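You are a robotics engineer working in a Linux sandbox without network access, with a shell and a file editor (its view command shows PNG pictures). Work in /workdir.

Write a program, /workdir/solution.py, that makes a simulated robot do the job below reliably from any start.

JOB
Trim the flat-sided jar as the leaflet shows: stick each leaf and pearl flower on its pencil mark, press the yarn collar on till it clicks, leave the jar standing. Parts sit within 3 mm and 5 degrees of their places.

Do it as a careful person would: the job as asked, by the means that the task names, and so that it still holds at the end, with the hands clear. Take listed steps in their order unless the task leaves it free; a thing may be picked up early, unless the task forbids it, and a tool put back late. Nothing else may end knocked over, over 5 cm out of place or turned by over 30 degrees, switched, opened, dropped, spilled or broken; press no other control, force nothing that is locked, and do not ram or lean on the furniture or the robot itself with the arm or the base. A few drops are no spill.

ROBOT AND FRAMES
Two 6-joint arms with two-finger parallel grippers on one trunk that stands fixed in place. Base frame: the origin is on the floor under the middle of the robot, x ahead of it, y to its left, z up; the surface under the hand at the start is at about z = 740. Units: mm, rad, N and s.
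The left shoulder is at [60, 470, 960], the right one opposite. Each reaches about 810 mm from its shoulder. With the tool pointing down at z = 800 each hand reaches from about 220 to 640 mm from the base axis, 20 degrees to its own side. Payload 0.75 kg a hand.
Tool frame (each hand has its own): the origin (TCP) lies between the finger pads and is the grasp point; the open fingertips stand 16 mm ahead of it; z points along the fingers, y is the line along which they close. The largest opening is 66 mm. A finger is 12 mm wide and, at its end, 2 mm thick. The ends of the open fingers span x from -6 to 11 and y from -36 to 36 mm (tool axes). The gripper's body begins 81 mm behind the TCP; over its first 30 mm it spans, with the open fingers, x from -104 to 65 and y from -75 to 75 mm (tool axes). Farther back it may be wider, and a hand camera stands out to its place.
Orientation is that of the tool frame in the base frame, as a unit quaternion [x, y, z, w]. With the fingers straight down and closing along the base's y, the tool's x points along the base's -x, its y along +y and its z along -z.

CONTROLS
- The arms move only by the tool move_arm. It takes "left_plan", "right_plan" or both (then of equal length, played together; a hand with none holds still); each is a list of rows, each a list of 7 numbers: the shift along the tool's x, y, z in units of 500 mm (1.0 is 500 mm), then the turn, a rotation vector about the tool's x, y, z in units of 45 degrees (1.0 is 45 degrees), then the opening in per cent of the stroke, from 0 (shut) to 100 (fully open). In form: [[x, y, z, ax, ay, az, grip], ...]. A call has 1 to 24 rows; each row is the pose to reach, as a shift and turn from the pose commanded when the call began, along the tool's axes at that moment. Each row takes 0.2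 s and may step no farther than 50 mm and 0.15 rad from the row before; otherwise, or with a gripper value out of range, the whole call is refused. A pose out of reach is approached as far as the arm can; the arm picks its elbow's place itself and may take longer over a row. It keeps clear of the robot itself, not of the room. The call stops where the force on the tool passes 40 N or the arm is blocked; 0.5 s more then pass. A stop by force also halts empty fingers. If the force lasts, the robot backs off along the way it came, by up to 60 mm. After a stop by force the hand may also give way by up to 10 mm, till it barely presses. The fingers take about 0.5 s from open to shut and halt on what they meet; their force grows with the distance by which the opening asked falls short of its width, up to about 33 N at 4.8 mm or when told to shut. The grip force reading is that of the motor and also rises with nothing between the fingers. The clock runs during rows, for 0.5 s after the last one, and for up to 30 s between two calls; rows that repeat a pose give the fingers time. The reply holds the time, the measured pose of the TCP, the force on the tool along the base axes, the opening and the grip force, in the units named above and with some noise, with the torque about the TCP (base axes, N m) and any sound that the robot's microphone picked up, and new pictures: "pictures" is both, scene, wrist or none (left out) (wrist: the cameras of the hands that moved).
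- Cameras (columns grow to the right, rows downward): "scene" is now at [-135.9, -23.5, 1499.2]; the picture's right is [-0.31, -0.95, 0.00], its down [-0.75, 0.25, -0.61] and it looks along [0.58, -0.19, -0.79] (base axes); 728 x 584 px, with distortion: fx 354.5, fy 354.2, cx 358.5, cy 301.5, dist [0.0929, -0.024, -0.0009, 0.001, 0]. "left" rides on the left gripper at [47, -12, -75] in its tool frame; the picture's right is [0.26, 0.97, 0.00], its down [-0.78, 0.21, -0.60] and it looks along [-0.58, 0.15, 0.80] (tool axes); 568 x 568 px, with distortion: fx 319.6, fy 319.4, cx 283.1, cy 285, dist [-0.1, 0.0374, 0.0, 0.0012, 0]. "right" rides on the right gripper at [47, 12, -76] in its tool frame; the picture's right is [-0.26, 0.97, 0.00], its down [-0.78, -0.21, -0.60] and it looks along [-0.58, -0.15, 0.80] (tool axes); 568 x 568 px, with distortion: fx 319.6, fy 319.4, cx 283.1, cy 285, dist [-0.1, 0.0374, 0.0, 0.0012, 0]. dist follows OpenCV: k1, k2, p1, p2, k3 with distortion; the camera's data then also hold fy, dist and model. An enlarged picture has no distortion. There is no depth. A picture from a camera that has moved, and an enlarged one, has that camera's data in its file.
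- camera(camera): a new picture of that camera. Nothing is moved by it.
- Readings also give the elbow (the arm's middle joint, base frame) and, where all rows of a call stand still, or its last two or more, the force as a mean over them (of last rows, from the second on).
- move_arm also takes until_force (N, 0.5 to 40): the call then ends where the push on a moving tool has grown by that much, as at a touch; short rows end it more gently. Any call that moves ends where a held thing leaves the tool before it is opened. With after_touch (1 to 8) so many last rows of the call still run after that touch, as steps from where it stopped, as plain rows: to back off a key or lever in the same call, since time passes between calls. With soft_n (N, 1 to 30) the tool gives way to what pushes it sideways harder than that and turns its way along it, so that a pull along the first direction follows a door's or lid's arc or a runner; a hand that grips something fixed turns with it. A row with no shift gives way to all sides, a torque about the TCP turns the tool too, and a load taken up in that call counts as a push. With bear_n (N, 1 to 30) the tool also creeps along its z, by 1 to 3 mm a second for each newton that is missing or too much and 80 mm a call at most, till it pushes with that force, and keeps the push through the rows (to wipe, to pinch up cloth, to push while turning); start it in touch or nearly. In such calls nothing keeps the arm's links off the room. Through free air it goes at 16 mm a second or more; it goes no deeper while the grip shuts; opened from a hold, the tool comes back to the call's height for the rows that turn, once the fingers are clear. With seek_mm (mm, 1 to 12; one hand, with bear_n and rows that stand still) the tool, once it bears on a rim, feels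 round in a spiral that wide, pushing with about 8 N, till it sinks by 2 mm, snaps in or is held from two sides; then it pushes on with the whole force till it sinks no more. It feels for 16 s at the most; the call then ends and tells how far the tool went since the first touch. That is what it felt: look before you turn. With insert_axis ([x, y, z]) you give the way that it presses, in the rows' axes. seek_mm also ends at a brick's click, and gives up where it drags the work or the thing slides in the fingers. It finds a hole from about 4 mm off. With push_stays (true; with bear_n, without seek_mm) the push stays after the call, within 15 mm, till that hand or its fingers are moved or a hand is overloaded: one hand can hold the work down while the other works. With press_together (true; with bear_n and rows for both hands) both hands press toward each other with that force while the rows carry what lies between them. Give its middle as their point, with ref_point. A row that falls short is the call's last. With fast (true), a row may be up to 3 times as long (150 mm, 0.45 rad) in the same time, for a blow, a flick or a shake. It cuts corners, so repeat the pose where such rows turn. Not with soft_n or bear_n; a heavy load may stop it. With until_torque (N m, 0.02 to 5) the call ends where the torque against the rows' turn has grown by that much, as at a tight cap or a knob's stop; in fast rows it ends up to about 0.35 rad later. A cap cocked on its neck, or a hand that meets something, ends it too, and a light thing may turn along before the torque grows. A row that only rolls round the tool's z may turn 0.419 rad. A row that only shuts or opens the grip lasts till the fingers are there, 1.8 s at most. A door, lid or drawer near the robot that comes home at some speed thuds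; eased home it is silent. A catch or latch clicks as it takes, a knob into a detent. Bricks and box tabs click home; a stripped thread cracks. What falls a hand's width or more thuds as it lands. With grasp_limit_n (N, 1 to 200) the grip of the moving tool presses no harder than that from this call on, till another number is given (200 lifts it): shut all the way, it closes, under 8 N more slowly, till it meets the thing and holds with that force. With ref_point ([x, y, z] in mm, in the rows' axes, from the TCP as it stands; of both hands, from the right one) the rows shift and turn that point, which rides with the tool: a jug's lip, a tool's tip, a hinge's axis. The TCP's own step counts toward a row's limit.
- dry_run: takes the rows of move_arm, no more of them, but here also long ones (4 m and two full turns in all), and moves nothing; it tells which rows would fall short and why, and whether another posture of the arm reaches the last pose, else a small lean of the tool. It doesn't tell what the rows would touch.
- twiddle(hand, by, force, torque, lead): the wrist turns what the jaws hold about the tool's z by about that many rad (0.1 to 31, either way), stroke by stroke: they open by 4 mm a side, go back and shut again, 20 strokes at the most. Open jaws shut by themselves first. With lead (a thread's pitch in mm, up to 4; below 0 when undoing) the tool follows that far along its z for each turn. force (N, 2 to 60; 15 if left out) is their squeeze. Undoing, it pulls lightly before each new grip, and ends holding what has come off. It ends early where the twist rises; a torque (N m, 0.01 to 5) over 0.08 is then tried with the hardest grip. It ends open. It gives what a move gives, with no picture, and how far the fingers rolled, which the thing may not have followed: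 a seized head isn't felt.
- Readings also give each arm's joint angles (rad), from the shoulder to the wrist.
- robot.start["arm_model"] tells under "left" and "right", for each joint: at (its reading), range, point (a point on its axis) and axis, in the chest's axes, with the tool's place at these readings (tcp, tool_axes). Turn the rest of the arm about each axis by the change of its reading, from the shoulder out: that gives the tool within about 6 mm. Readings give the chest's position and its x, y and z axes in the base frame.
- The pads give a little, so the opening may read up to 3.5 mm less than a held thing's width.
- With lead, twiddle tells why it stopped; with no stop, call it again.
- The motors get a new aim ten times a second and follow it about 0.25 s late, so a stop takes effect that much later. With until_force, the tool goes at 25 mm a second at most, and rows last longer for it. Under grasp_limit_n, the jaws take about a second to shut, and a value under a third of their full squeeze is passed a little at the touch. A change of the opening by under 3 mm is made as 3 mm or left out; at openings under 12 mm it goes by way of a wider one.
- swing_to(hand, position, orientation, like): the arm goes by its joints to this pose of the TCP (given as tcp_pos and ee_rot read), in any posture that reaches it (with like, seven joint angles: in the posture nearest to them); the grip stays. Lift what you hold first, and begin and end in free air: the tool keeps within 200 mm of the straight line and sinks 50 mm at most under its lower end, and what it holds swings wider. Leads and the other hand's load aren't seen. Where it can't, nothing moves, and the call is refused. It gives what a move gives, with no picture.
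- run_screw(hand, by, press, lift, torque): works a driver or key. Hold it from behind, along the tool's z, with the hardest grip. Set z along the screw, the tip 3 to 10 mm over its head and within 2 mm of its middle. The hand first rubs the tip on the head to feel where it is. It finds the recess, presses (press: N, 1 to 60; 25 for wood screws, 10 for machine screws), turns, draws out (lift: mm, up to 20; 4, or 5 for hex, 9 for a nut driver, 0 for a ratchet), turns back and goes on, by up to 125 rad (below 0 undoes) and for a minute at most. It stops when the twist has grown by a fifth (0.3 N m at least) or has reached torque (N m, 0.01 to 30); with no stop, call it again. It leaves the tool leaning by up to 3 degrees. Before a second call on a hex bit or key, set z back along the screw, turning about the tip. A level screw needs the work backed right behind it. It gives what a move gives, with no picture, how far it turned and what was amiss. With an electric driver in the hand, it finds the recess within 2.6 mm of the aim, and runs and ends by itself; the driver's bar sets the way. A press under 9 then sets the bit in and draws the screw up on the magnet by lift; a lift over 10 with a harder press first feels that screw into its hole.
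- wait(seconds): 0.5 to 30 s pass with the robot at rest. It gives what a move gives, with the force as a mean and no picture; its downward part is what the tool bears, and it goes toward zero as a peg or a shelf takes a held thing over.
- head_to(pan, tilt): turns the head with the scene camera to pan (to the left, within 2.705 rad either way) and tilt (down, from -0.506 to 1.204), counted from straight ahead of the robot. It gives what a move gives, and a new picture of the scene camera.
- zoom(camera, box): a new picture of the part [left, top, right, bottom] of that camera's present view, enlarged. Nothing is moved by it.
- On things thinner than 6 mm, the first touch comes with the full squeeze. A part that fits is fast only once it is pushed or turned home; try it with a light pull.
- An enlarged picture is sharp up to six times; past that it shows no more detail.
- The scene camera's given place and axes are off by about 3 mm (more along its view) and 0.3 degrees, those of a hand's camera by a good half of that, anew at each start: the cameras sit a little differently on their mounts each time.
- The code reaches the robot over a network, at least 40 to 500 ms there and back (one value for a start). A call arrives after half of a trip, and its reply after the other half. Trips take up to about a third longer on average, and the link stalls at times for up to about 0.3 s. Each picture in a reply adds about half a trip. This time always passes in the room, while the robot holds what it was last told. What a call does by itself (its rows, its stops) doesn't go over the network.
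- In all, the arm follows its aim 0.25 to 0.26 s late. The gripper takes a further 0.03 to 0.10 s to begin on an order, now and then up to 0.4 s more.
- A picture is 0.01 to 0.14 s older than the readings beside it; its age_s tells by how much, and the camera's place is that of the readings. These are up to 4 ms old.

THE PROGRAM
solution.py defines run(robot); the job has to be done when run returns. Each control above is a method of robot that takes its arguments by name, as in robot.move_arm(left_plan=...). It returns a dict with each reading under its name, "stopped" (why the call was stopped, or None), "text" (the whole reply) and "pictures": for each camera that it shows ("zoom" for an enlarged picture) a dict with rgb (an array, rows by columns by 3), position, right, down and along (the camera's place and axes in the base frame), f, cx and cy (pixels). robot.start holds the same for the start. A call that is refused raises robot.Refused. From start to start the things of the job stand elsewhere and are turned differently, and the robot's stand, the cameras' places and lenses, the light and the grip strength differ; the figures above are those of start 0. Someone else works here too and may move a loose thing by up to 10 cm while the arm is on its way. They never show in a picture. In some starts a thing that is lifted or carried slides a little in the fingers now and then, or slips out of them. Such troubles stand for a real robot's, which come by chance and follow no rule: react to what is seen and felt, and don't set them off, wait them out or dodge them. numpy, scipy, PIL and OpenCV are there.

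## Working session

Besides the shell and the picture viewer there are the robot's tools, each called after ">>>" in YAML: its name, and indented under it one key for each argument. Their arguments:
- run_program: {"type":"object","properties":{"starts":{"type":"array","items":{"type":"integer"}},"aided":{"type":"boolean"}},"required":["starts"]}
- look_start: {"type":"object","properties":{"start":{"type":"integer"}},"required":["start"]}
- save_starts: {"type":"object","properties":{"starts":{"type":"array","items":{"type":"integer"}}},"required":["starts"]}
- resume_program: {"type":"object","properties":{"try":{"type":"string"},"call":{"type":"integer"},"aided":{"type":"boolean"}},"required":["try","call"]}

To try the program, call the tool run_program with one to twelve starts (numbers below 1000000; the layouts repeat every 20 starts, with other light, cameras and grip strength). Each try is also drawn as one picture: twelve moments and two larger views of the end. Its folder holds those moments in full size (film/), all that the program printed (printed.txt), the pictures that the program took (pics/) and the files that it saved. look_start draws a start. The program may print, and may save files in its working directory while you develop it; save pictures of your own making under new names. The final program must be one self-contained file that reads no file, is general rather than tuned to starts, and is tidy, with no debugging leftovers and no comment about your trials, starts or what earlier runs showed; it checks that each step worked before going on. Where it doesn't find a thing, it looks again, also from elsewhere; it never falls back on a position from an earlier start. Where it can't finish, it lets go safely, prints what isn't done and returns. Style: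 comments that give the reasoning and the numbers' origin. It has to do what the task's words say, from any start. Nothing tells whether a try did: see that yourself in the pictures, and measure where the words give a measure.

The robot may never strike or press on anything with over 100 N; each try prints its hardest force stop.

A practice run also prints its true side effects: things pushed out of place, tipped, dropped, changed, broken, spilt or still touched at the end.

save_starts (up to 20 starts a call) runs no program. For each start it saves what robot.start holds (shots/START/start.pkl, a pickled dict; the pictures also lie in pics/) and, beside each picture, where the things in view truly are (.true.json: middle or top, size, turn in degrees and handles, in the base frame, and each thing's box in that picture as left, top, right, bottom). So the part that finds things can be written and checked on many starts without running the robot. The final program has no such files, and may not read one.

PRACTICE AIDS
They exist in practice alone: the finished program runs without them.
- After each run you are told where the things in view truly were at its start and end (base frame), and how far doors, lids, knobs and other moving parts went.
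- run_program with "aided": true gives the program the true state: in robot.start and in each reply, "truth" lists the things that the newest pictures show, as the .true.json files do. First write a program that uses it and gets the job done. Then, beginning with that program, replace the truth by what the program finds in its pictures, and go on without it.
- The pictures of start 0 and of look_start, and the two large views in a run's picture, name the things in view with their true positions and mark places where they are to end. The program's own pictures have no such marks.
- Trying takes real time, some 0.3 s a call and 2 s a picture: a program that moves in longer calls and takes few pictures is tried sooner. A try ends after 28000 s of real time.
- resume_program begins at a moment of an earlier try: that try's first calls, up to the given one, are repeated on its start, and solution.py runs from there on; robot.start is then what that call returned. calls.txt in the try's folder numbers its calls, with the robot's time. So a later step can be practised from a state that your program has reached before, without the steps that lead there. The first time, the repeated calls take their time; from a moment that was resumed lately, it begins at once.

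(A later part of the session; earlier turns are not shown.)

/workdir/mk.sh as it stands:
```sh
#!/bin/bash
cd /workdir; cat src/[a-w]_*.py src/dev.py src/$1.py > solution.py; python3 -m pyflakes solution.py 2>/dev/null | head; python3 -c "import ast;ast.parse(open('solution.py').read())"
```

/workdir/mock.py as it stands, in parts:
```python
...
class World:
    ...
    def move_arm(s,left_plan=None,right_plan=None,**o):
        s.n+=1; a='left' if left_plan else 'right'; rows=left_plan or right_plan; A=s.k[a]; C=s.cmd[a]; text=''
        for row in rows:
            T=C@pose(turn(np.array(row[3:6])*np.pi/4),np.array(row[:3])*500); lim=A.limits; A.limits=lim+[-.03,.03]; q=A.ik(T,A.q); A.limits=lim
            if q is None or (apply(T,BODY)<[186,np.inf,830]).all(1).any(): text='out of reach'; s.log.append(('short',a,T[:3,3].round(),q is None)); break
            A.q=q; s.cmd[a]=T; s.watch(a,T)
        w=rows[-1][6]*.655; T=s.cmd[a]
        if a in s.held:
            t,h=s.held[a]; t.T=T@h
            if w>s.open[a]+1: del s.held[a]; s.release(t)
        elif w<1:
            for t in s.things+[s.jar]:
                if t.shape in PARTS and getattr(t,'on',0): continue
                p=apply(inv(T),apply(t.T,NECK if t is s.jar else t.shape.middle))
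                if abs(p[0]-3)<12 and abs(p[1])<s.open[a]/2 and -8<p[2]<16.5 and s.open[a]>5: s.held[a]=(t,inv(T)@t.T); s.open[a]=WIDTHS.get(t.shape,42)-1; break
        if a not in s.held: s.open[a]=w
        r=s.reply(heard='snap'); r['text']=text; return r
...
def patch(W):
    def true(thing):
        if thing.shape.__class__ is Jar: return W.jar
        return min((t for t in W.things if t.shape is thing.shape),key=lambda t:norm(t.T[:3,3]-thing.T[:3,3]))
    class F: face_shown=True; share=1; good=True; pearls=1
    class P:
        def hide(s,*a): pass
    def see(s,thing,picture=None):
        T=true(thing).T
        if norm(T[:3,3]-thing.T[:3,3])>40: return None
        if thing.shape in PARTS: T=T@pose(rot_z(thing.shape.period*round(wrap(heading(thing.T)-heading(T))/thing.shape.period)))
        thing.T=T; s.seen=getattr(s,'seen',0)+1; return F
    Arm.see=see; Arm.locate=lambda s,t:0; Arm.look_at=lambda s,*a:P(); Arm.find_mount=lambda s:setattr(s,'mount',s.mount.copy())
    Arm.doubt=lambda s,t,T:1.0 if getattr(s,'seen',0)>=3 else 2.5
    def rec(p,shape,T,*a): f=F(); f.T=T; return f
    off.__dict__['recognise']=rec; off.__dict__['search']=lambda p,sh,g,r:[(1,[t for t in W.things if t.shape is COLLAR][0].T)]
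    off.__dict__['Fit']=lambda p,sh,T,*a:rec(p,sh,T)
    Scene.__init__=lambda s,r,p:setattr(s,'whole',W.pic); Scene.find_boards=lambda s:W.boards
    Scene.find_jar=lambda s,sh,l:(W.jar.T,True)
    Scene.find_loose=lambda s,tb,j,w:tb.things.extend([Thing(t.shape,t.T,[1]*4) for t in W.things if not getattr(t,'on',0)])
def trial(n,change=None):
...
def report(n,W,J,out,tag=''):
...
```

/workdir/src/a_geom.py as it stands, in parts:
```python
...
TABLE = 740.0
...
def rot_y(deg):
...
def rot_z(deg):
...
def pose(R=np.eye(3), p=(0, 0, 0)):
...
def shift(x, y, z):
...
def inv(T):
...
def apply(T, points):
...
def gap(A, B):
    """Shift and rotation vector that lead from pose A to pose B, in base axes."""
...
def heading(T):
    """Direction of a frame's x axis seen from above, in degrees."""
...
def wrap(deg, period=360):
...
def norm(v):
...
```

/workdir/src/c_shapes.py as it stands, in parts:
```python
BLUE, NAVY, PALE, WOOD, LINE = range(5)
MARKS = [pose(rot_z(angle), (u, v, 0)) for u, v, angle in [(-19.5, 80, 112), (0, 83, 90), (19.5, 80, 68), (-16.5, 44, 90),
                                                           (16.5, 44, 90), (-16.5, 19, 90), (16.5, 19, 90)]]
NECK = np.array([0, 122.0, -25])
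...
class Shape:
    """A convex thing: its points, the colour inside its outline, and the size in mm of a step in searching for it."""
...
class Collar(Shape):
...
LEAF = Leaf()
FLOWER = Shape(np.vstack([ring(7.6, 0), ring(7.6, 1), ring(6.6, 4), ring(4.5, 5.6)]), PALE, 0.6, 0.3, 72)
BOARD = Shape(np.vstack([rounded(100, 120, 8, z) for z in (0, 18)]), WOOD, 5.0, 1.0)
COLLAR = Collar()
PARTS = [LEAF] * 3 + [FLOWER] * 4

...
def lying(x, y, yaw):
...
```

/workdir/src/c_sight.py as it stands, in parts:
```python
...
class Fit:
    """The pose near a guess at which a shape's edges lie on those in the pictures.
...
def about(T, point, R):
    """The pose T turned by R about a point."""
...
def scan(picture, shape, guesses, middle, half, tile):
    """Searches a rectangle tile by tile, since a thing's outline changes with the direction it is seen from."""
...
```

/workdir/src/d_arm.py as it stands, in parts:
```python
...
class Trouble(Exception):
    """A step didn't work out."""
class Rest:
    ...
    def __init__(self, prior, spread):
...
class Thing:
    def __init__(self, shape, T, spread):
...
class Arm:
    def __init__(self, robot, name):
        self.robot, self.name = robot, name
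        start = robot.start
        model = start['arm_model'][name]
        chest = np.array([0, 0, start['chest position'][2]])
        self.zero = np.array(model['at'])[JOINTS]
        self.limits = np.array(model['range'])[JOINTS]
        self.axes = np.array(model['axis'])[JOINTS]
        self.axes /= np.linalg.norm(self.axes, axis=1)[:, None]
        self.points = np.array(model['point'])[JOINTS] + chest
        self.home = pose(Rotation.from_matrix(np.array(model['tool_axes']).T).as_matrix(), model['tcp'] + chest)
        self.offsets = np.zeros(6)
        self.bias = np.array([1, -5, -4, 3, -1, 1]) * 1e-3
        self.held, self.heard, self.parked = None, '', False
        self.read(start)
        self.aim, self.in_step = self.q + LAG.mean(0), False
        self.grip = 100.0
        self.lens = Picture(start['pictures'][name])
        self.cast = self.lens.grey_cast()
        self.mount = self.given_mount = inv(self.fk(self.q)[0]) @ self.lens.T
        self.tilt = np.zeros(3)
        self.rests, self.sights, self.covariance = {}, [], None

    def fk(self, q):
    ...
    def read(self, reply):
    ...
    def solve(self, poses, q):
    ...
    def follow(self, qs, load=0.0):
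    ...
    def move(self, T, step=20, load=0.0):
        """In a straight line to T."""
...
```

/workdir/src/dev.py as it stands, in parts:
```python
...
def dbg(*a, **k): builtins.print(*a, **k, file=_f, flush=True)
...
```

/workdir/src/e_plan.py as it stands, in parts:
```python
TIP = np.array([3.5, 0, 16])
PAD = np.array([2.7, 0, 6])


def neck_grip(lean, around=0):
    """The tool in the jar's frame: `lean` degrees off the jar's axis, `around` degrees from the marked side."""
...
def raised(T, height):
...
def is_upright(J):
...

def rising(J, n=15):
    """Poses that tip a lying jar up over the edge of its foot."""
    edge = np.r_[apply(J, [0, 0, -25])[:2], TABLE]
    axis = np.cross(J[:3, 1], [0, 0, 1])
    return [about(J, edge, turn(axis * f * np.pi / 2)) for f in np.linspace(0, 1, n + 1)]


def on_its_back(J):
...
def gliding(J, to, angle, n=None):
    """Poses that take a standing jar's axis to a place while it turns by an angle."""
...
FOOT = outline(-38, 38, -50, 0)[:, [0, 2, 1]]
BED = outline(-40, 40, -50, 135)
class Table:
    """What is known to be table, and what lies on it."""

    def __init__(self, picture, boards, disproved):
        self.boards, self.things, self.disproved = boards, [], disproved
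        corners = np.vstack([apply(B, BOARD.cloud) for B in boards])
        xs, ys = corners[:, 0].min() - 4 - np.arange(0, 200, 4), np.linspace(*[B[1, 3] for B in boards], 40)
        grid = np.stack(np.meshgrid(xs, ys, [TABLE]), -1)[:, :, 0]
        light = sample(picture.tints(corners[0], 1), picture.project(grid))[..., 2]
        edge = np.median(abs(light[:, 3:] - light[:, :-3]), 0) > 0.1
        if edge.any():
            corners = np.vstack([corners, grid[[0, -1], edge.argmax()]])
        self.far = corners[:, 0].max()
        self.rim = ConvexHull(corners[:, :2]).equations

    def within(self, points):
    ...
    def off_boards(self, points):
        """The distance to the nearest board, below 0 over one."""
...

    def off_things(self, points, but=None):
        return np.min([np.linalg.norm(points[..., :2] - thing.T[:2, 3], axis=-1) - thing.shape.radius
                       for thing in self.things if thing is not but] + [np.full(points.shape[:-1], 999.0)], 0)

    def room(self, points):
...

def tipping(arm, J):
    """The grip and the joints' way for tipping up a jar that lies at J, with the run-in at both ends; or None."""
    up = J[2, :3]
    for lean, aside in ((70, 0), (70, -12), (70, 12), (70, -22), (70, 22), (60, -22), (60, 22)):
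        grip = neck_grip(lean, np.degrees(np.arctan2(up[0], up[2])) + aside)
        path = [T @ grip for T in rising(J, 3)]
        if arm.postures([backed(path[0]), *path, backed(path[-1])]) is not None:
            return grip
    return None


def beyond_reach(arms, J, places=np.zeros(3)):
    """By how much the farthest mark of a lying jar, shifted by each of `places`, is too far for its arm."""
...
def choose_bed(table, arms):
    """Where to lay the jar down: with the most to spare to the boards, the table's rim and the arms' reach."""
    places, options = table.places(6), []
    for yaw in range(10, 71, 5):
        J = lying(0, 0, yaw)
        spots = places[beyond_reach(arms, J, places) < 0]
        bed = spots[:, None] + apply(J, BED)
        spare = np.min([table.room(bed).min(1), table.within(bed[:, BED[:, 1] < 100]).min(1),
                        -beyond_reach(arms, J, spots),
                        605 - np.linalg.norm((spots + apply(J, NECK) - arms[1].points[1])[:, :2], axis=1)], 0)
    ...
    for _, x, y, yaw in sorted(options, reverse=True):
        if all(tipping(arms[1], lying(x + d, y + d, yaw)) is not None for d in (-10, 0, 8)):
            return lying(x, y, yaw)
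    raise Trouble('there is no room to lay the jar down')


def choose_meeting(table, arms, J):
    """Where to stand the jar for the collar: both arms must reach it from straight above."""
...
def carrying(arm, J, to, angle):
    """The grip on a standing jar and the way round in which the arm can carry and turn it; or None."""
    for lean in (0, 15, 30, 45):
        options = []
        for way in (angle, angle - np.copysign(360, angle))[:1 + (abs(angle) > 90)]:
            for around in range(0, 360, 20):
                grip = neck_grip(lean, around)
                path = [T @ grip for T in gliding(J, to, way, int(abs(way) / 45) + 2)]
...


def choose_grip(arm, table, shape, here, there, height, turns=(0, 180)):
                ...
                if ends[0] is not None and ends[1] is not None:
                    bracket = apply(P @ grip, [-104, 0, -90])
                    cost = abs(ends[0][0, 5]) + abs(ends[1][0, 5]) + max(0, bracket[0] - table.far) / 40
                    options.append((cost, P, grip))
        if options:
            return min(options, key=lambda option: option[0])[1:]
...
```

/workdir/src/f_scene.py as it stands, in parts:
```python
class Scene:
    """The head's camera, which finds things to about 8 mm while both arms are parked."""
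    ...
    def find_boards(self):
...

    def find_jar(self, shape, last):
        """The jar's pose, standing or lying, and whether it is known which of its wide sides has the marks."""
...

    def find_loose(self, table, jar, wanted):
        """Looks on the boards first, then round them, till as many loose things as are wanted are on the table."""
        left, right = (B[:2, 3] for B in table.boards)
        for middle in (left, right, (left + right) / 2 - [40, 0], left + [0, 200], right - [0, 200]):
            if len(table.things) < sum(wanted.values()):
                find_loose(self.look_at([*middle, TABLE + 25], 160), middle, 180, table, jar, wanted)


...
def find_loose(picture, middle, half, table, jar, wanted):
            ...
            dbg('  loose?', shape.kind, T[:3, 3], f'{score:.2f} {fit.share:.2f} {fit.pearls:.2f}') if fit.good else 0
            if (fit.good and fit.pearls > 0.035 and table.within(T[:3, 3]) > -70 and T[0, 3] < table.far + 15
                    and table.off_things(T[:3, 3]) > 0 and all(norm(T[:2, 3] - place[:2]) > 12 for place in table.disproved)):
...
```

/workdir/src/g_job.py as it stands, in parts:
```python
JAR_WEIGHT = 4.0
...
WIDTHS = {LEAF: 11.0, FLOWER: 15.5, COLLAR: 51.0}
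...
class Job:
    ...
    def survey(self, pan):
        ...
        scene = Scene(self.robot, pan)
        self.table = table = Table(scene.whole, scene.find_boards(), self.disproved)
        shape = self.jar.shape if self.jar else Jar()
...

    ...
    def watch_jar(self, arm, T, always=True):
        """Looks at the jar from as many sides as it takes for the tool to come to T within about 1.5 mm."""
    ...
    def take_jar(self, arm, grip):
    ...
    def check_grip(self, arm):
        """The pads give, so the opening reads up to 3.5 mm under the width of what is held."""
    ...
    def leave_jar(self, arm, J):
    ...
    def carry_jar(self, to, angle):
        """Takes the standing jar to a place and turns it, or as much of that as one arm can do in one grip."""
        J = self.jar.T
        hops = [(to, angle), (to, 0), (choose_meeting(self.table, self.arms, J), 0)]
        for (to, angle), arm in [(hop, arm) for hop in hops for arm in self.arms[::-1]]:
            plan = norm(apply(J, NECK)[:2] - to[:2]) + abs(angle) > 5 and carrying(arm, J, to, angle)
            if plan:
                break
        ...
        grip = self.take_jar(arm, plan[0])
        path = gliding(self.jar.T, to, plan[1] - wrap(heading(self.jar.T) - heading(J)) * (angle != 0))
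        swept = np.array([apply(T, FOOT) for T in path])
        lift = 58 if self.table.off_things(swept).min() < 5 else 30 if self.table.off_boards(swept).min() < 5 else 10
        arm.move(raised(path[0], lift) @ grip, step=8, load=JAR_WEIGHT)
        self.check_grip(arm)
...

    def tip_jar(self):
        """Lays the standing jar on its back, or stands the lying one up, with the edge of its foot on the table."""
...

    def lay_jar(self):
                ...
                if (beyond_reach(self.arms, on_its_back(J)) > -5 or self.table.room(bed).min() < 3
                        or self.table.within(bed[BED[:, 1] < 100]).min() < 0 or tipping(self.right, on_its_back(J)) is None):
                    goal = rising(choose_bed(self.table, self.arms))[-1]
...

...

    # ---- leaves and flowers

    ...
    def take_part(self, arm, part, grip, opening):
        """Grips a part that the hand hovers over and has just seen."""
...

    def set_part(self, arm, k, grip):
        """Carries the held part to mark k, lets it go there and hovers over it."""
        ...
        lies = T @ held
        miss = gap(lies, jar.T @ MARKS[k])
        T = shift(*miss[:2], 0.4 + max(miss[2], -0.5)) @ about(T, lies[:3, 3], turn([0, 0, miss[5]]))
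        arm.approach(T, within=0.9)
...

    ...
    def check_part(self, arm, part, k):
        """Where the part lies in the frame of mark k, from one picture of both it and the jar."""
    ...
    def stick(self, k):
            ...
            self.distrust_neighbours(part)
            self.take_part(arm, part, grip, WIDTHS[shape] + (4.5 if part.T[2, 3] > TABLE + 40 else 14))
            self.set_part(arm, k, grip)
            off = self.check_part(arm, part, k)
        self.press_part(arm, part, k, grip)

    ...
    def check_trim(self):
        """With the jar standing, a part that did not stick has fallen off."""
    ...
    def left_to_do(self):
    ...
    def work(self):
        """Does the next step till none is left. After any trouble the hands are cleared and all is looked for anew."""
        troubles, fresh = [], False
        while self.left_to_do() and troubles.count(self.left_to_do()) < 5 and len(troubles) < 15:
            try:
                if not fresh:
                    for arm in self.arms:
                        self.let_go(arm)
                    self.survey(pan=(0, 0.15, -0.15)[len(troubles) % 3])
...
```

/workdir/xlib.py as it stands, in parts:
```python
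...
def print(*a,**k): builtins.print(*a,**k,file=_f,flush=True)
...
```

```bash
cd /workdir && cp -r src old/src_024 && python3 - <<'EOF'
import re
def sub(path, old, new):
    s=open(path).read(); assert s.count(old)==1,(path,old,s.count(old)); open(path,'w').write(s.replace(old,new))
sub('src/c_shapes.py',"COLLAR = Collar()\n","""LEAFLET = Shape(np.array([(x, y, z) for y in (-210.0, 210) for x, z in ((0, 0), (143, 265), (145, 265))]), PALE, 4.0, 1.5)
COLLAR = Collar()
""")
sub('src/e_plan.py',"""    def __init__(self, picture, boards, disproved):
        self.boards, self.things, self.disproved = boards, [], disproved
""","""    def __init__(self, picture, boards, leaflet, disproved):
        self.boards, self.leaflet, self.things, self.disproved = boards, leaflet, [], disproved
""")
sub('src/e_plan.py',"        self.far = corners[:, 0].max()\n","")
sub('src/e_plan.py',"""    def off_things(self""","""    def off_leaflet(self, points):
        \"\"\"The distance to the space behind the leaflet's face, which leans back by 143 mm over its 265.\"\"\"
        x, y, z = np.moveaxis(apply(inv(self.leaflet), points), -1, 0)
        return np.max([0.47 * z - 0.88 * x, abs(y) - 210, z - 265], 0)

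    def off_things(self""")
sub('src/e_plan.py',"""    for lean, aside in ((70, 0), (70, -12), (70, 12), (70, -22), (70, 22), (60, -22), (60, 22)):
""","""    for lean, aside in [(lean, aside) for lean in leans for aside in (0, -12, 12, -22, 22, -33, 33)]:
""")
sub('src/e_plan.py',"def tipping(arm, J):","def tipping(arm, J, leans=(70, 80, 60)):")
sub('src/e_plan.py',"tipping(arms[1], lying(x + d, y + d, yaw))","tipping(arms[1], lying(x + d, y + d, yaw), [70])")
sub('src/e_plan.py',"""                    bracket = apply(P @ grip, [-104, 0, -90])
                    cost = abs(ends[0][0, 5]) + abs(ends[1][0, 5]) + max(0, bracket[0] - table.far) / 40
                    options.append((cost, P, grip))
""","""                    spare = min(table.off_leaflet(apply(T @ grip, HAND)).min() for T in (P, there))
                    if spare > 12:
                        options.append((abs(ends[0][0, 5]) + abs(ends[1][0, 5]) + 40 / spare, P, grip))
""")
sub('src/e_plan.py',"PAD = np.array([2.7, 0, 6])\n","""PAD = np.array([2.7, 0, 6])
HAND = np.array([(x, y, z) for xs, w, z in (((-104, 65), 75, -81), ((-6, 11), 36, 16)) for x in xs for y in (-w, w)])
""")
sub('src/f_scene.py',"""    def find_jar(self""","""    def find_leaflet(self):
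        guesses = [pose(rot_z(angle), (0, 0, TABLE)) for angle in range(-28, 29, 4)]
        for _, T in scan(self.whole, LEAFLET, guesses, (720, 0), (150, 350), 100)[:3]:
            fit = Fit([self.whole], LEAFLET, T, [20, 20, 2, 0.003, 0.02, 0.2], (5, 3, 2, 1.5, 1))
            if fit.share > 0.6:
                return fit.T
        raise Trouble('the leaflet is not to be seen')

    def find_jar(self""")
sub('src/f_scene.py',"""        left, right = (B[:2, 3] for B in table.boards)
        for middle in (left, right, (left + right) / 2 - [40, 0], left + [0, 200], right - [0, 200]):
""","""        steps = [(0, 0), (80, 100), (80, -100), (-80, 100), (-80, -100)]
        for middle in [B[:2, 3] + step for step in steps for B in table.boards]:
""")
sub('src/f_scene.py',"table.within(T[:3, 3]) > -70 and T[0, 3] < table.far + 15","table.within(T[:3, 3]) > -130 and table.off_leaflet(T[:3, 3]) > 5")
sub('src/g_job.py',"Table(scene.whole, scene.find_boards(), self.disproved)","Table(scene.whole, scene.find_boards(), scene.find_leaflet(), self.disproved)")
sub('src/g_job.py',"tipping(self.right, on_its_back(J)) is None","tipping(self.right, on_its_back(J), [70]) is None")
# habit
sub('src/d_arm.py',"        self.held, self.heard, self.parked = None, '', False\n","        self.habit = np.zeros(2)\n        self.held, self.heard, self.parked = None, '', False\n")
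sub('src/g_job.py',"    def set_part(self, arm, k, grip):","    def set_part(self, arm, k, grip, aside):")
sub('src/g_job.py',"        miss = gap(lies, jar.T @ MARKS[k])\n","        miss = gap(lies, jar.T @ MARKS[k] @ shift(*aside, 0))\n")
sub('src/g_job.py',"""            self.take_part(arm, part, grip, WIDTHS[shape] + (4.5 if part.T[2, 3] > TABLE + 40 else 14))
            self.set_part(arm, k, grip)
            off = self.check_part(arm, part, k)
""","""            fetched = part.T[2, 3] < TABLE + 40
            self.take_part(arm, part, grip, WIDTHS[shape] + (14 if fetched else 4.5))
            self.set_part(arm, k, grip, -arm.habit * [fetched, 1])
            off = self.check_part(arm, part, k)
            arm.habit += 0.45 * np.clip(off[:2, 3], -2.5, 2.5) * [fetched, 1]
""")
sub('mock.py',"Scene.find_boards=lambda s:W.boards","Scene.find_boards=lambda s:W.boards; Scene.find_leaflet=lambda s:pose(rot_z(W.leaflet[1]+90),(*W.leaflet[0][:2],740))@shift(-96,0,0)")
EOF
grep -n "far" src/e_plan.py src/f_scene.py src/g_job.py | head; python3 mock.py 2>&1 | cut -c1-220
```

```text
src/e_plan.py:29:    """The tool so far above and behind its place that the camera sees that place past the fingertips, or past
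src/e_plan.py:122:    """By how much the farthest mark of a lying jar, shifted by each of `places`, is too far for its arm."""
src/g_job.py:299:        for tries, (far, turned) in enumerate(GOOD_ENOUGH, 1):
src/g_job.py:300:            if norm(off[:2, 3]) < far and abs(wrap(heading(off), shape.period)) < turned:
0  OK 163 leaflet -143 [332.  -8.] 30 bed 362,-92,30 0s Cr[ 374. -114.] Tr Tr Cr[332.  -8.] []
1  OK 175 leaflet -150 [332.  -2.] 30 bed 356,-86,30 0s Cr[ 368. -108.] Tr Tr Cr[332.  -2.] []
2  OK 165 leaflet -150 [368.  -2.] 40 bed 416,-62,40 0s Cr[432. -81.] Tr Tr Cr[368.  -2.] []
3  OK 167 leaflet -150 [368.  -2.] 35 bed 416,-68,35 0s Cr[430. -88.] Tr Tr Cr[368.  -2.] ['added']
4  OK 166 leaflet -150 [368.  -2.] 40 bed 416,-62,40 0s Cr[432. -81.] Tr Tr Cr[368.  -2.] ['added']
5  OK 166 leaflet -150 [368.  -2.] 45 bed 416,-68,45 0s Cr[434. -86.] Tr Tr Cr[368.  -2.] []
6  OK 164 leaflet -150 [332.  -2.] 35 bed 380,-44,35 2s Cr[394. -64.] Tr Tr Cr[332.  -2.] []
7  OK 161 leaflet -77 [332.  -2.] 30 bed 362,-92,30 0s Cr[ 374. -114.] Tr Tr Cr[332.  -2.] []
8  OK 166 leaflet -150 [332.  -2.] 30 bed 356,-80,30 0s Cr[ 368. -102.] Tr Tr Cr[332.  -2.] []
9  OK 167 leaflet -150 [368.  -2.] 35 bed 416,-68,35 0s Cr[430. -88.] Tr Tr Cr[368.  -2.] []
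10  OK 164 leaflet -150 [368.  -2.] 35 bed 416,-68,35 0s Cr[430. -88.] Tr Tr Cr[368.  -2.] []
11  OK 177 leaflet -138 [338.  -2.] 35 bed 374,-68,35 0s Cr[388. -88.] Tr Tr Cr[338.  -2.] ['added']
12  OK 179 leaflet -150 [332.  -2.] 50 bed 428,-50,50 4s Cr[447. -66.] Tr Tr Cr[332.  -2.] []
13  OK 166 leaflet -124 [332.  -2.] 30 bed 356,-80,30 0s Cr[ 368. -102.] Tr Tr Cr[332.  -2.] ['added']
14  OK 179 leaflet -150 [326. -14.] 30 bed 356,-104,30 0s Cr[ 368. -126.] Tr Tr Cr[326. -14.] []
15  OK 164 leaflet -150 [362.  -2.] 40 bed 416,-62,40 0s Cr[432. -81.] Tr Tr Cr[362.  -2.] ['added', 'added']
16  OK 165 leaflet -150 [332.  -2.] 30 bed 362,-68,30 1s Cr[374. -90.] Tr Tr Cr[332.  -2.] []
17  OK 177 leaflet -150 [362.  -2.] 40 bed 416,-62,40 0s Cr[432. -81.] Tr Tr Cr[362.  -2.] []
18  OK 164 leaflet -150 [332.  -2.] 30 bed 362,-68,30 1s Cr[374. -90.] Tr Tr Cr[332.  -2.] []
19  OK 166 leaflet -148 [308. -26.] 25 bed 332,-122,25 0s Cr[ 343. -145.] Tr Tr Cr[308. -26.] []
```

```bash
cd /workdir && cat > mock2.py <<'EOF'
from mock import *
import mock
def mover(kind,rng):
    def change(W):
        W.when=rng.integers(1,150) if kind=='lying' else 0; W.moved=None
        orig=W.move_arm
        def move_arm(**k):
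            r=orig(**k)
            if W.moved is None:
                if kind=='lying': t=W.jar; go=W.n>=W.when and not is_upright(t.T) and not any(h[0] is t for h in W.held.values())
                elif kind=='late': t=W.jar; go=W.n>130 and is_upright(t.T) and not any(h[0] is t for h in W.held.values())
                else:
                    if not hasattr(W,'victim'):
                        c=[x for x in W.things if x.shape is {'collar':COLLAR,'leaf':LEAF,'flower':FLOWER}.get(kind)] or [W.jar]; W.victim=c[rng.integers(len(c))]
                    t=W.victim; go=min(norm(A.fk(A.q)[0][:3,3]-apply(t.T,t.shape.middle)) for A in W.k.values())<190
                if go:
                    front=240 if apply(W.j0,NECK)[0]<480 else 290
                    for _ in range(200):
                        a=rng.uniform(0,2*np.pi); d=rng.uniform(50,100); T=shift(d*np.cos(a),d*np.sin(a),0)@about(t.T,apply(t.T,t.shape.middle),rot_z(rng.uniform(-25,25)))
                        P=apply(T,t.shape.cloud); ob=np.min([(abs(apply(inv(B),P)[:,:2])-[100,120]).max(-1) for B in W.boards],0)
                        L=pose(rot_z(W.leaflet[1]+90),(*W.leaflet[0][:2],740))@shift(-96,0,0); q=apply(inv(L),P)
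                        if P[:,0].min()<front or ((q[:,0]>-3)&(abs(q[:,1])<213)).any(): continue
                        if any(x is not t and np.linalg.norm(P[:,:2]-x.T[:2,3],axis=1).min()<x.shape.radius for x in W.things+[W.jar] if not getattr(x,'on',0)): continue
                        if t is W.jar:
                            if ob.min()<2: continue
                        else:
                            if ob.min()<2 and ob.max()>-2: continue
                            T=pose(rot_z(heading(T)),(*T[:2,3],(740 if ob.min()>0 else 758)+(8 if t.shape is COLLAR else 0)))
                        if t is W.jar:
                            for x in W.things:
                                if getattr(x,'on',0): x.T=T@inv(t.T)@x.T
                        t.T=T; W.moved=(W.n,T[:3,3].round().tolist(),round(heading(T))); break
                    else: W.moved='nowhere'
            return r
        W.move_arm=move_arm; W.j0=W.jar.T
    return change
kinds=sys.argv[1].split(','); N=int(sys.argv[2]); s0=int(sys.argv[3]) if len(sys.argv)>3 else 0
for kind in kinds:
    ok=0
    for i in range(s0,s0+N):
        W,J,out=trial(i%20,mover(kind,np.random.default_rng(i)))
        good=not J.left_to_do(); ok+=good
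        if not good or W.far-150>-8 or W.log and W.log[-1]!='added' or N==1: report(i,W,J,out,f'{kind} {W.moved}')
    builtins.print(kind,ok,'/',N,flush=True)
EOF
export OMP_NUM_THREADS=1 OPENBLAS_NUM_THREADS=1
(timeout 560 python3 mock2.py collar,lying 40 > m1.txt 2>&1 &) ; timeout 560 python3 mock2.py jar,late,leaf,flower 20 > m2.txt 2>&1; sleep 20; cut -c1-330 m1.txt m2.txt
```

```text
collar 40 / 40
0 lying (127, [403.0, -177.0, 790.0], 35) FAIL 160 leaflet -143 [301.  14.] 30 bed 362,-92,30 0s Cr[ 374. -114.] Tr a part is not where it was put Tr bed 362,-92,30 0s Cr[ 374. -114.] Tr Traceback (most recent call last):
  File "/workdir/mock.py", line 93, in trial
    try: J.work()
         ~~~~~~^^
  File "<string>", line 513, in work
  File "<string>", line 281, in stick
  File "<string>", line 196, in loose
  File "<string>", line 94, in find_loose
  File "<string>", li []
2 lying (125, [481.0, -35.0, 790.0], 48) FAIL 154 leaflet -150 [338.  31.] 40 bed 416,-62,40 0s Cr[432. -81.] Tr the jar is not where it was Tr bed 416,-62,40 0s Cr[432. -81.] Tr Traceback (most recent call last):
  File "/workdir/mock.py", line 93, in trial
    try: J.work()
         ~~~~~~^^
  File "<string>", line 513, in work
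  File "<string>", line 281, in stick
  File "<string>", line 196, in loose
  File "<string>", line 94, in find_loose
  File "<string>", line 168, []
4 lying (109, [474.0, -107.0, 790.0], 37) FAIL 152 leaflet -150 [338.  31.] 40 bed 416,-62,40 0s Cr[432. -81.] Tr a part is not where it was put Tr bed 416,-62,40 0s Cr[432. -81.] Tr Traceback (most recent call last):
  File "/workdir/mock.py", line 93, in trial
    try: J.work()
         ~~~~~~^^
  File "<string>", line 513, in work
  File "<string>", line 281, in stick
  File "<string>", line 196, in loose
  File "<string>", line 94, in find_loose
  File "<string>", line 1 ['added']
5 lying (100, [435.0, -145.0, 790.0], 34) FAIL 160 leaflet -150 [330.  18.] 45 bed 416,-68,45 0s Cr[434. -86.] Tr a part is not where it was put Tr bed 416,-68,45 0s Cr[434. -86.] Tr Traceback (most recent call last):
  File "/workdir/mock.py", line 93, in trial
    try: J.work()
         ~~~~~~^^
  File "<string>", line 513, in work
  File "<string>", line 281, in stick
  File "<string>", line 196, in loose
  File "<string>", line 94, in find_loose
  File "<string>", line 1 []
6 lying (67, [337.0, 10.0, 790.0], 29) FAIL 70 leaflet -150 [278. 117.] 29 bed 380,-44,35 2s Cr[394. -64.] Tr a part is not where it was put Traceback (most recent call last):
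  File "/workdir/mock.py", line 93, in trial
    try: J.work()
         ~~~~~~^^
  File "<string>", line 513, in work
  File "<string>", line 281, in stick
  File "<string>", line 196, in loose
  File "<string>", line 94, in find_loose
  File "<string>", line 168, in scan
AttributeError: 'P' object []
10 lying (116, [425.0, 13.0, 790.0], 17) FAIL 129 leaflet -150 [388. 129.] 17 bed 416,-68,35 0s Cr[430. -88.] Tr the jar is not where it was no arm can stand the jar up where it lies no arm can stand the jar up where it lies no arm can stand the jar up where it lies no arm can stand the jar up where it lies []
11 lying (21, [413.0, 1.0, 790.0], 14) FAIL 27 leaflet -150 [384. 119.] 14 bed 374,-68,35 0s Cr[388. -88.] Tr the jar is not where it was no arm can stand the jar up where it lies no arm can stand the jar up where it lies no arm can stand the jar up where it lies no arm can stand the jar up where it lies ['added']
16 lying (81, [405.0, -100.0, 790.0], 45) FAIL 129 leaflet -150 [319. -14.] 45 bed 362,-68,30 1s Cr[374. -90.] Tr the jar is not where it was Traceback (most recent call last):
  File "/workdir/mock.py", line 93, in trial
    try: J.work()
         ~~~~~~^^
  File "<string>", line 513, in work
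  File "<string>", line 281, in stick
  File "<string>", line 196, in loose
  File "<string>", line 94, in find_loose
  File "<string>", line 168, in scan
AttributeError: 'P' object ha []
17 lying (111, [452.0, 0.0, 790.0], 33) FAIL 116 leaflet -150 [385. 102.] 33 bed 416,-62,40 0s Cr[432. -81.] Tr a part is not where it was put no arm can stand the jar up where it lies no arm can stand the jar up where it lies no arm can stand the jar up where it lies no arm can stand the jar up where it lies []
19 lying (88, [368.0, -156.0, 790.0], 3) FAIL 162 leaflet -150 [280. -11.] 25 bed 332,-122,25 0s Cr[ 343. -145.] Tr a part is not where it was put Tr bed 332,-122,25 0s Cr[ 343. -145.] Tr Traceback (most recent call last):
  File "/workdir/mock.py", line 93, in trial
    try: J.work()
         ~~~~~~^^
  File "<string>", line 513, in work
  File "<string>", line 281, in stick
  File "<string>", line 196, in loose
  File "<string>", line 94, in find_loose
  File "<string>",  []
22 lying (115, [438.0, -5.0, 790.0], 48) FAIL 157 leaflet -150 [338.  31.] 40 bed 416,-62,40 0s Cr[432. -81.] Tr a part is not where it was put Tr bed 416,-62,40 0s Cr[432. -81.] Tr Traceback (most recent call last):
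  File "/workdir/mock.py", line 93, in trial
    try: J.work()
         ~~~~~~^^
  File "<string>", line 513, in work
  File "<string>", line 281, in stick
  File "<string>", line 196, in loose
  File "<string>", line 94, in find_loose
  File "<string>", line 1 []
24 lying (58, [501.0, -5.0, 790.0], 56) FAIL 59 leaflet -150 [400.  63.] 56 bed 416,-62,40 0s Cr[432. -81.] Tr a part is not where it was put no arm can stand the jar up where it lies no arm can stand the jar up where it lies no arm can stand the jar up where it lies no arm can stand the jar up where it lies ['added']
26 lying (129, [393.0, 16.0, 790.0], 46) FAIL 161 leaflet -150 [310.  56.] 35 bed 380,-44,35 2s Cr[394. -64.] Tr the jar is not where it was Tr bed 380,-44,35 2s Cr[394. -64.] Tr Traceback (most recent call last):
  File "/workdir/mock.py", line 93, in trial
    try: J.work()
         ~~~~~~^^
  File "<string>", line 513, in work
  File "<string>", line 281, in stick
  File "<string>", line 196, in loose
  File "<string>", line 94, in find_loose
  File "<string>", line 168, []
28 lying (100, [401.0, -146.0, 790.0], 7) FAIL 162 leaflet -150 [295.  26.] 30 bed 356,-80,30 0s Cr[ 368. -102.] Tr a part is not where it was put Tr bed 356,-80,30 0s Cr[ 368. -102.] Tr Traceback (most recent call last):
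  File "/workdir/mock.py", line 93, in trial
    try: J.work()
         ~~~~~~^^
  File "<string>", line 513, in work
  File "<string>", line 281, in stick
  File "<string>", line 196, in loose
  File "<string>", line 94, in find_loose
  File "<string>", li []
31 lying (82, [449.0, -34.0, 790.0], 34) FAIL 155 leaflet -134 [304.  32.] 35 bed 374,-68,35 0s Cr[388. -88.] Tr a part is not where it was put Tr bed 374,-68,35 0s Cr[388. -88.] Tr Traceback (most recent call last):
  File "/workdir/mock.py", line 93, in trial
    try: J.work()
         ~~~~~~^^
  File "<string>", line 513, in work
  File "<string>", line 281, in stick
  File "<string>", line 196, in loose
  File "<string>", line 94, in find_loose
  File "<string>", line 1 ['added']
32 lying (131, [360.0, -86.0, 790.0], 41) FAIL 136 leaflet -150 [280.   6.] 41 bed 428,-50,50 4s Cr[447. -66.] Tr a part is not where it was put Traceback (most recent call last):
  File "/workdir/mock.py", line 93, in trial
    try: J.work()
         ~~~~~~^^
  File "<string>", line 513, in work
  File "<string>", line 281, in stick
  File "<string>", line 196, in loose
  File "<string>", line 94, in find_loose
  File "<string>", line 168, in scan
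AttributeError: 'P' object []
33 lying (131, [341.0, -34.0, 790.0], 11) FAIL 135 leaflet -124 [318.  86.] 11 bed 356,-80,30 1s Cr[ 368. -102.] Tr a part is not where it was put Traceback (most recent call last):
  File "/workdir/mock.py", line 93, in trial
    try: J.work()
         ~~~~~~^^
  File "<string>", line 513, in work
  File "<string>", line 281, in stick
  File "<string>", line 196, in loose
  File "<string>", line 94, in find_loose
  File "<string>", line 168, in scan
AttributeError: 'P' obje ['added']
36 lying (58, [333.0, -136.0, 790.0], 32) FAIL 76 leaflet -150 [268. -32.] 32 bed 362,-68,30 1s Cr[374. -90.] Tr a part is not where it was put Traceback (most recent call last):
  File "/workdir/mock.py", line 93, in trial
    try: J.work()
         ~~~~~~^^
  File "<string>", line 513, in work
  File "<string>", line 281, in stick
  File "<string>", line 196, in loose
  File "<string>", line 94, in find_loose
  File "<string>", line 168, in scan
AttributeError: 'P' object []
37 lying (24, [454.0, -48.0, 790.0], 20) FAIL 27 leaflet -150 [411.  66.] 20 bed 416,-62,40 0s Cr[432. -81.] Tr the jar is not where it was no arm can stand the jar up where it lies no arm can stand the jar up where it lies no arm can stand the jar up where it lies no arm can stand the jar up where it lies []
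38 lying (38, [422.0, -79.0, 790.0], 47) FAIL 75 leaflet -150 [333.   4.] 47 bed 362,-68,30 1s Cr[374. -90.] Tr a part is not where it was put Traceback (most recent call last):
  File "/workdir/mock.py", line 93, in trial
    try: J.work()
         ~~~~~~^^
  File "<string>", line 513, in work
  File "<string>", line 281, in stick
  File "<string>", line 196, in loose
  File "<string>", line 94, in find_loose
  File "<string>", line 168, in scan
AttributeError: 'P' object []
lying 20 / 40
jar 20 / 20
late 20 / 20
7 leaf (29, [549.0, 92.0, 740.0], -100) FAIL 60 leaflet -150 [301.  14.] 30 bed 362,-92,30 1s Cr[ 374. -114.] Tr a part is not where it was the left arm cannot reach a part or its place the left arm cannot reach a part or its place the left arm cannot reach a part or its place the left arm cannot reach a part or its place []
13 leaf (30, [531.0, 75.0, 740.0], -112) FAIL 63 leaflet -150 [295.  26.] 30 bed 356,-80,30 0s Cr[ 368. -102.] Tr a part is not where it was the left arm cannot reach a part or its place the left arm cannot reach a part or its place the left arm cannot reach a part or its place the left arm cannot reach a part or its place ['add
leaf 18 / 20
flower 20 / 20
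```

```bash
cd /workdir && python3 - <<'EOF'
def sub(path, old, new):
    s=open(path).read(); assert s.count(old)==1,(path,old,s.count(old)); open(path,'w').write(s.replace(old,new))
sub('src/e_plan.py',"""    up = J[2, :3]
    for lean, aside in""","""    for lean, aside in""")
sub('src/e_plan.py',"np.degrees(np.arctan2(up[0], up[2])) + aside)","upper_side(J) + aside)")
sub('src/e_plan.py',"def rising(J, n=15):","""def upper_side(J):
    \"\"\"By how many degrees a lying jar's upper side is round from the marked one.\"\"\"
    return np.degrees(np.arctan2(J[2, 0], J[2, 2]))


def rising(J, n=15):""")
sub('src/e_plan.py',"""    for lean in (0, 15, 30, 45):
        options = []
        for way in (angle, angle - np.copysign(360, angle))[:1 + (abs(angle) > 90)]:
            for around in range(0, 360, 20):
""","""    for lean in (0, 15, 30, 45) if is_upright(J) else (80, 70, 60):
        options = []
        for way in (angle, angle - np.copysign(360, angle))[:1 + (abs(angle) > 90)]:
            for around in range(0, 360, 20) if is_upright(J) else upper_side(J) + np.arange(-30, 31, 15):
""")
sub('src/g_job.py',"""        hops = [(to, angle), (to, 0), (choose_meeting(self.table, self.arms, J), 0)]
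        for (to, angle), arm in [(hop, arm) for hop in hops for arm in self.arms[::-1]]:
            plan = norm(apply(J, NECK)[:2] - to[:2]) + abs(angle) > 5 and carrying(arm, J, to, angle)
""","""        between_arms = choose_meeting(self.table, self.arms, J) if is_upright(J) else (to + apply(J, NECK)) / 2
        hops = [(to, angle), (to, angle / 2), (to, 0), (between_arms, 0)]
        for (to, angle), arm in [(hop, arm) for hop in hops for arm in self.arms[::-1]]:
            plan = norm(apply(J, NECK)[:2] - to[:2]) + abs(angle) > 5 and carrying(arm, J, to, angle)
""")
sub('src/g_job.py',"""        path = gliding(self.jar.T, to, plan[1] - wrap(heading(self.jar.T) - heading(J)) * (angle != 0))
        swept = np.array([apply(T, FOOT) for T in path])
        lift = 58 if self.table.off_things(swept).min() < 5 else 30 if self.table.off_boards(swept).min() < 5 else 10
""","""        path = gliding(self.jar.T, to, plan[1] - np.degrees(gap(J, self.jar.T)[5]) * (angle != 0))
        swept = np.array([apply(T, FOOT if is_upright(J) else BED) for T in path])
        lift = 10 if self.table.off_boards(swept).min() > 5 else 30
        if is_upright(J) and self.table.off_things(swept).min() < 5:
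            lift = 58
""")
s=open('src/g_job.py').read()
a=s.index("    def tip_jar(self):"); b=s.index("    # ---- leaves and flowers")
s=s[:a]+'''    def carry_to_bed(self):
        J, bed = self.jar.T, choose_bed(self.table, self.arms)
        goal = rising(bed)[-1] if is_upright(J) else bed @ shift(0, 0, -25) @ pose(rot_y(-upper_side(J))) @ shift(0, 0, 25)
        self.carry_jar(apply(goal, NECK), np.degrees(gap(J, goal)[5]))

    def tip_jar(self):
        """Lays the standing jar on its back, or stands the lying one up, with the edge of its foot on the table."""
        down = is_upright(self.jar.T)
        for arm in self.arms[::-1]:
            grip = tipping(arm, on_its_back(self.jar.T) if down else self.jar.T)
            if grip is not None:
                break
        else:
            return self.carry_to_bed()
        dbg('TIP', self.robot.n, down, arm.name)
        grip = self.take_jar(arm, grip)
        path = rising(on_its_back(self.jar.T))[::-1] if down else rising(self.jar.T)
        arm.follow(arm.solve([raised(T, 2) @ grip for T in path[:-1]], arm.q), JAR_WEIGHT / 2)
        self.check_grip(arm)
        arm.move(path[-1] @ grip, step=4)
        dbg('  down', gap(path[-1] @ grip, arm.tool) * [1, 1, 1, 57, 57, 57], arm.force)
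        self.leave_jar(arm, path[-1])

    def lay_jar(self):
        """Gets the jar on its back where both arms reach its marks."""
        for _ in range(7):
            if self.jar.T[2, 2] > 0.9:
                if beyond_reach(self.arms, self.jar.T) < 4:
                    return
                self.carry_to_bed()
            elif is_upright(self.jar.T):
                arm = self.right if self.jar.T[1, 3] < 120 else self.left
                self.watch_jar(arm, self.jar.T @ neck_grip(30), always=not self.face_known)
                J = on_its_back(self.jar.T)
                bed = apply(J, BED)
                fits = (beyond_reach(self.arms, J) < -5 and self.table.room(bed).min() > 3
                        and self.table.within(bed[BED[:, 1] < 100]).min() > 0 and tipping(self.right, J, [70]) is not None)
                self.tip_jar() if fits else self.carry_to_bed()
            else:
                self.tip_jar()
        raise Trouble('the jar could not be laid down')

    def stand_jar(self):
        """Gets the jar standing where the left arm reaches it from straight above."""
        for _ in range(7):
            if not is_upright(self.jar.T):
                self.tip_jar()
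                if is_upright(self.jar.T):
                    self.check_trim()
            elif norm((apply(self.jar.T, NECK) - self.left.points[1])[:2]) < 582:
                return
            else:
                self.carry_jar(choose_meeting(self.table, self.arms, self.jar.T), 0)
        raise Trouble('the jar could not be brought to the left arm')

'''+s[b:]
open('src/g_job.py','w').write(s)
# mock: parts on the jar ride with it; the survey lists unstuck ones
sub('mock.py',"for t in W.things if not getattr(t,'on',0)])","for t in W.things if not (getattr(t,'on',0) and any(norm((j.T@T)[:3,3]-t.T[:3,3])<6 for T in j.shape.stuck.values()))])")
sub('mock.py',"            t,h=s.held[a]; t.T=T@h\n","""            t,h=s.held[a]
            if t is s.jar:
                for x in s.things:
                    if getattr(x,'on',0): x.T=T@h@inv(t.T)@x.T
            t.T=T@h
""")
EOF
export OMP_NUM_THREADS=1 OPENBLAS_NUM_THREADS=1
(timeout 560 python3 mock2.py lying 30 30 > m1.txt 2>&1 &) ; timeout 560 python3 mock2.py lying 30 > m2.txt 2>&1; sleep 20; cut -c1-330 m1.txt m2.txt
```

```text
lying 30 / 30
16 lying (81, [405.0, -100.0, 790.0], 45) FAIL 113 leaflet -150 [319. -14.] 45 bed 362,-68,30 1s Cr[374. -90.] Tr the jar is not where it was the right hand has not got what it should hold the right hand has not got what it should hold the right hand has not got what it should hold the right hand has not got what it should hold 
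lying 29 / 30
```

```bash
cd /workdir && python3 - <<'EOF'
s=open('src/g_job.py').read()
a=s.index("    def stand_jar(self):"); b=s.index("    # ---- leaves and flowers")
s=s[:a]+'''    def stand_jar(self):
        """Gets the jar standing where the left arm reaches it from straight above."""
        for _ in range(4):
            if not is_upright(self.jar.T):
                self.tip_jar()
        if not is_upright(self.jar.T):
            raise Trouble('the jar could not be stood up')
        self.check_trim()
        for _ in range(4):
            if norm((apply(self.jar.T, NECK) - self.left.points[1])[:2]) < 582:
                return
            self.carry_jar(choose_meeting(self.table, self.arms, self.jar.T), 0)
        raise Trouble('the jar could not be brought to the left arm')

'''+s[b:]
s=s.replace("""        troubles, fresh = [], False
        while self.left_to_do() and troubles.count(self.left_to_do()) < 5 and len(troubles) < 15:
            try:
""","""        troubles, fresh = [], False
        for _ in range(30):
            if not self.left_to_do() or troubles.count(self.left_to_do()) == 5:
                break
            try:
""")
open('src/g_job.py','w').write(s)
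EOF
./mk.sh x6; ls runs/024_start41; cat lg.sh; cat res.py | head -40
```

```text
calls.txt
dbg.txt
film
film.png
pics
poses.pkl
printed.txt
rec.pkl
solution.py
#!/bin/bash
# lg.sh RUNGLOB [FROM TO] : compact log; without range only the main events
f=$(ls -d runs/$1* | tail -1)/dbg.txt
c() { sed -E 's/np\.(float64|False_|True_)//g; s/array//g; s/face 0.00 //; s/pearls 1.00//; s/swell [-0-9.]+//; s/([0-9]\.[0-9])[0-9]+/\1/g; s/  */ /g; s/\[ /[/g; s/ \]/]/g; s/\[(-?[0-9]+\.?[0-9]? ){5}-?[0-9]+\.?[0-9]?\] \[/[/' | cut -c1-${W:-150}; }
if [ -z "$2" ]; then grep -E 'TROUBLE|OFF|SURVEY|CARRY|TIP|COLLAR|END|LOST|NOT F|push|seated|trim' $f | c | sed -E 's/^SURVEY ([0-9]+ \[[^]]*\] [-0-9.]+).*/SURVEY \1/' | tr '\n' '|' ; echo
else awk -v a=$2 -v b=$3 '{ if (match($0,/(see [0-9]|took|set|hand|pressed|TROUBLE|SURVEY|STICK [0-9]|CARRY|TIP|COLLAR|collar|trim) [0-9]+ /)) { s=substr($0,RSTART,RLENGTH); n=split(s,p," "); cur=p[n] } if (cur>=a && cur<=b) print }' $f | c; fi
import re,numpy as np,glob,sys
v=lambda s:np.array([float(x) for x in re.findall(r'-?\d+\.?\d*(?:e-?\d+)?',s.replace('float64',''))])
for d in sorted(sum([glob.glob(f'runs/{a}*') for a in sys.argv[1:]],[])):
    L=open(d+'/dbg.txt').read().split('\n'); state=None; rows={}; yaw=None; mounts=[]
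    for l in L:
        if l.startswith('mount'): mounts.append(v(l)[:3].round(1))
        if l.startswith('SURVEY') and yaw is None: yaw=v(l)[4]
        if l.startswith('CARRY') and not rows: yaw+=v(l)[-1]
        if l.startswith('STICK'): n=0
        if 'approach' in l: ap=v(l)[:6]
        if l.startswith('  set'): st=ap; state='set'; n+=1
        if l.startswith(' OFF') and state=='set':
            o=v(l); state=None; k=int(o[0]); y=(yaw+90)%180-90; a=np.radians(y+[112,90,68,90,90,90,90][k]); R=np.array([[np.cos(a),np.sin(a)],[-np.sin(a),np.cos(a)]])
            rows.setdefault('LR'[k>2]+"'"*(n>1),[]).append(o[1:3]-R@st[:2])
    print(d[5:],round(y),' '.join(f"{k}{len(r)} {np.mean(r,0).round(1)}~{np.std(r,0).round(1)}" for k,r in sorted(rows.items())),*mounts)
```

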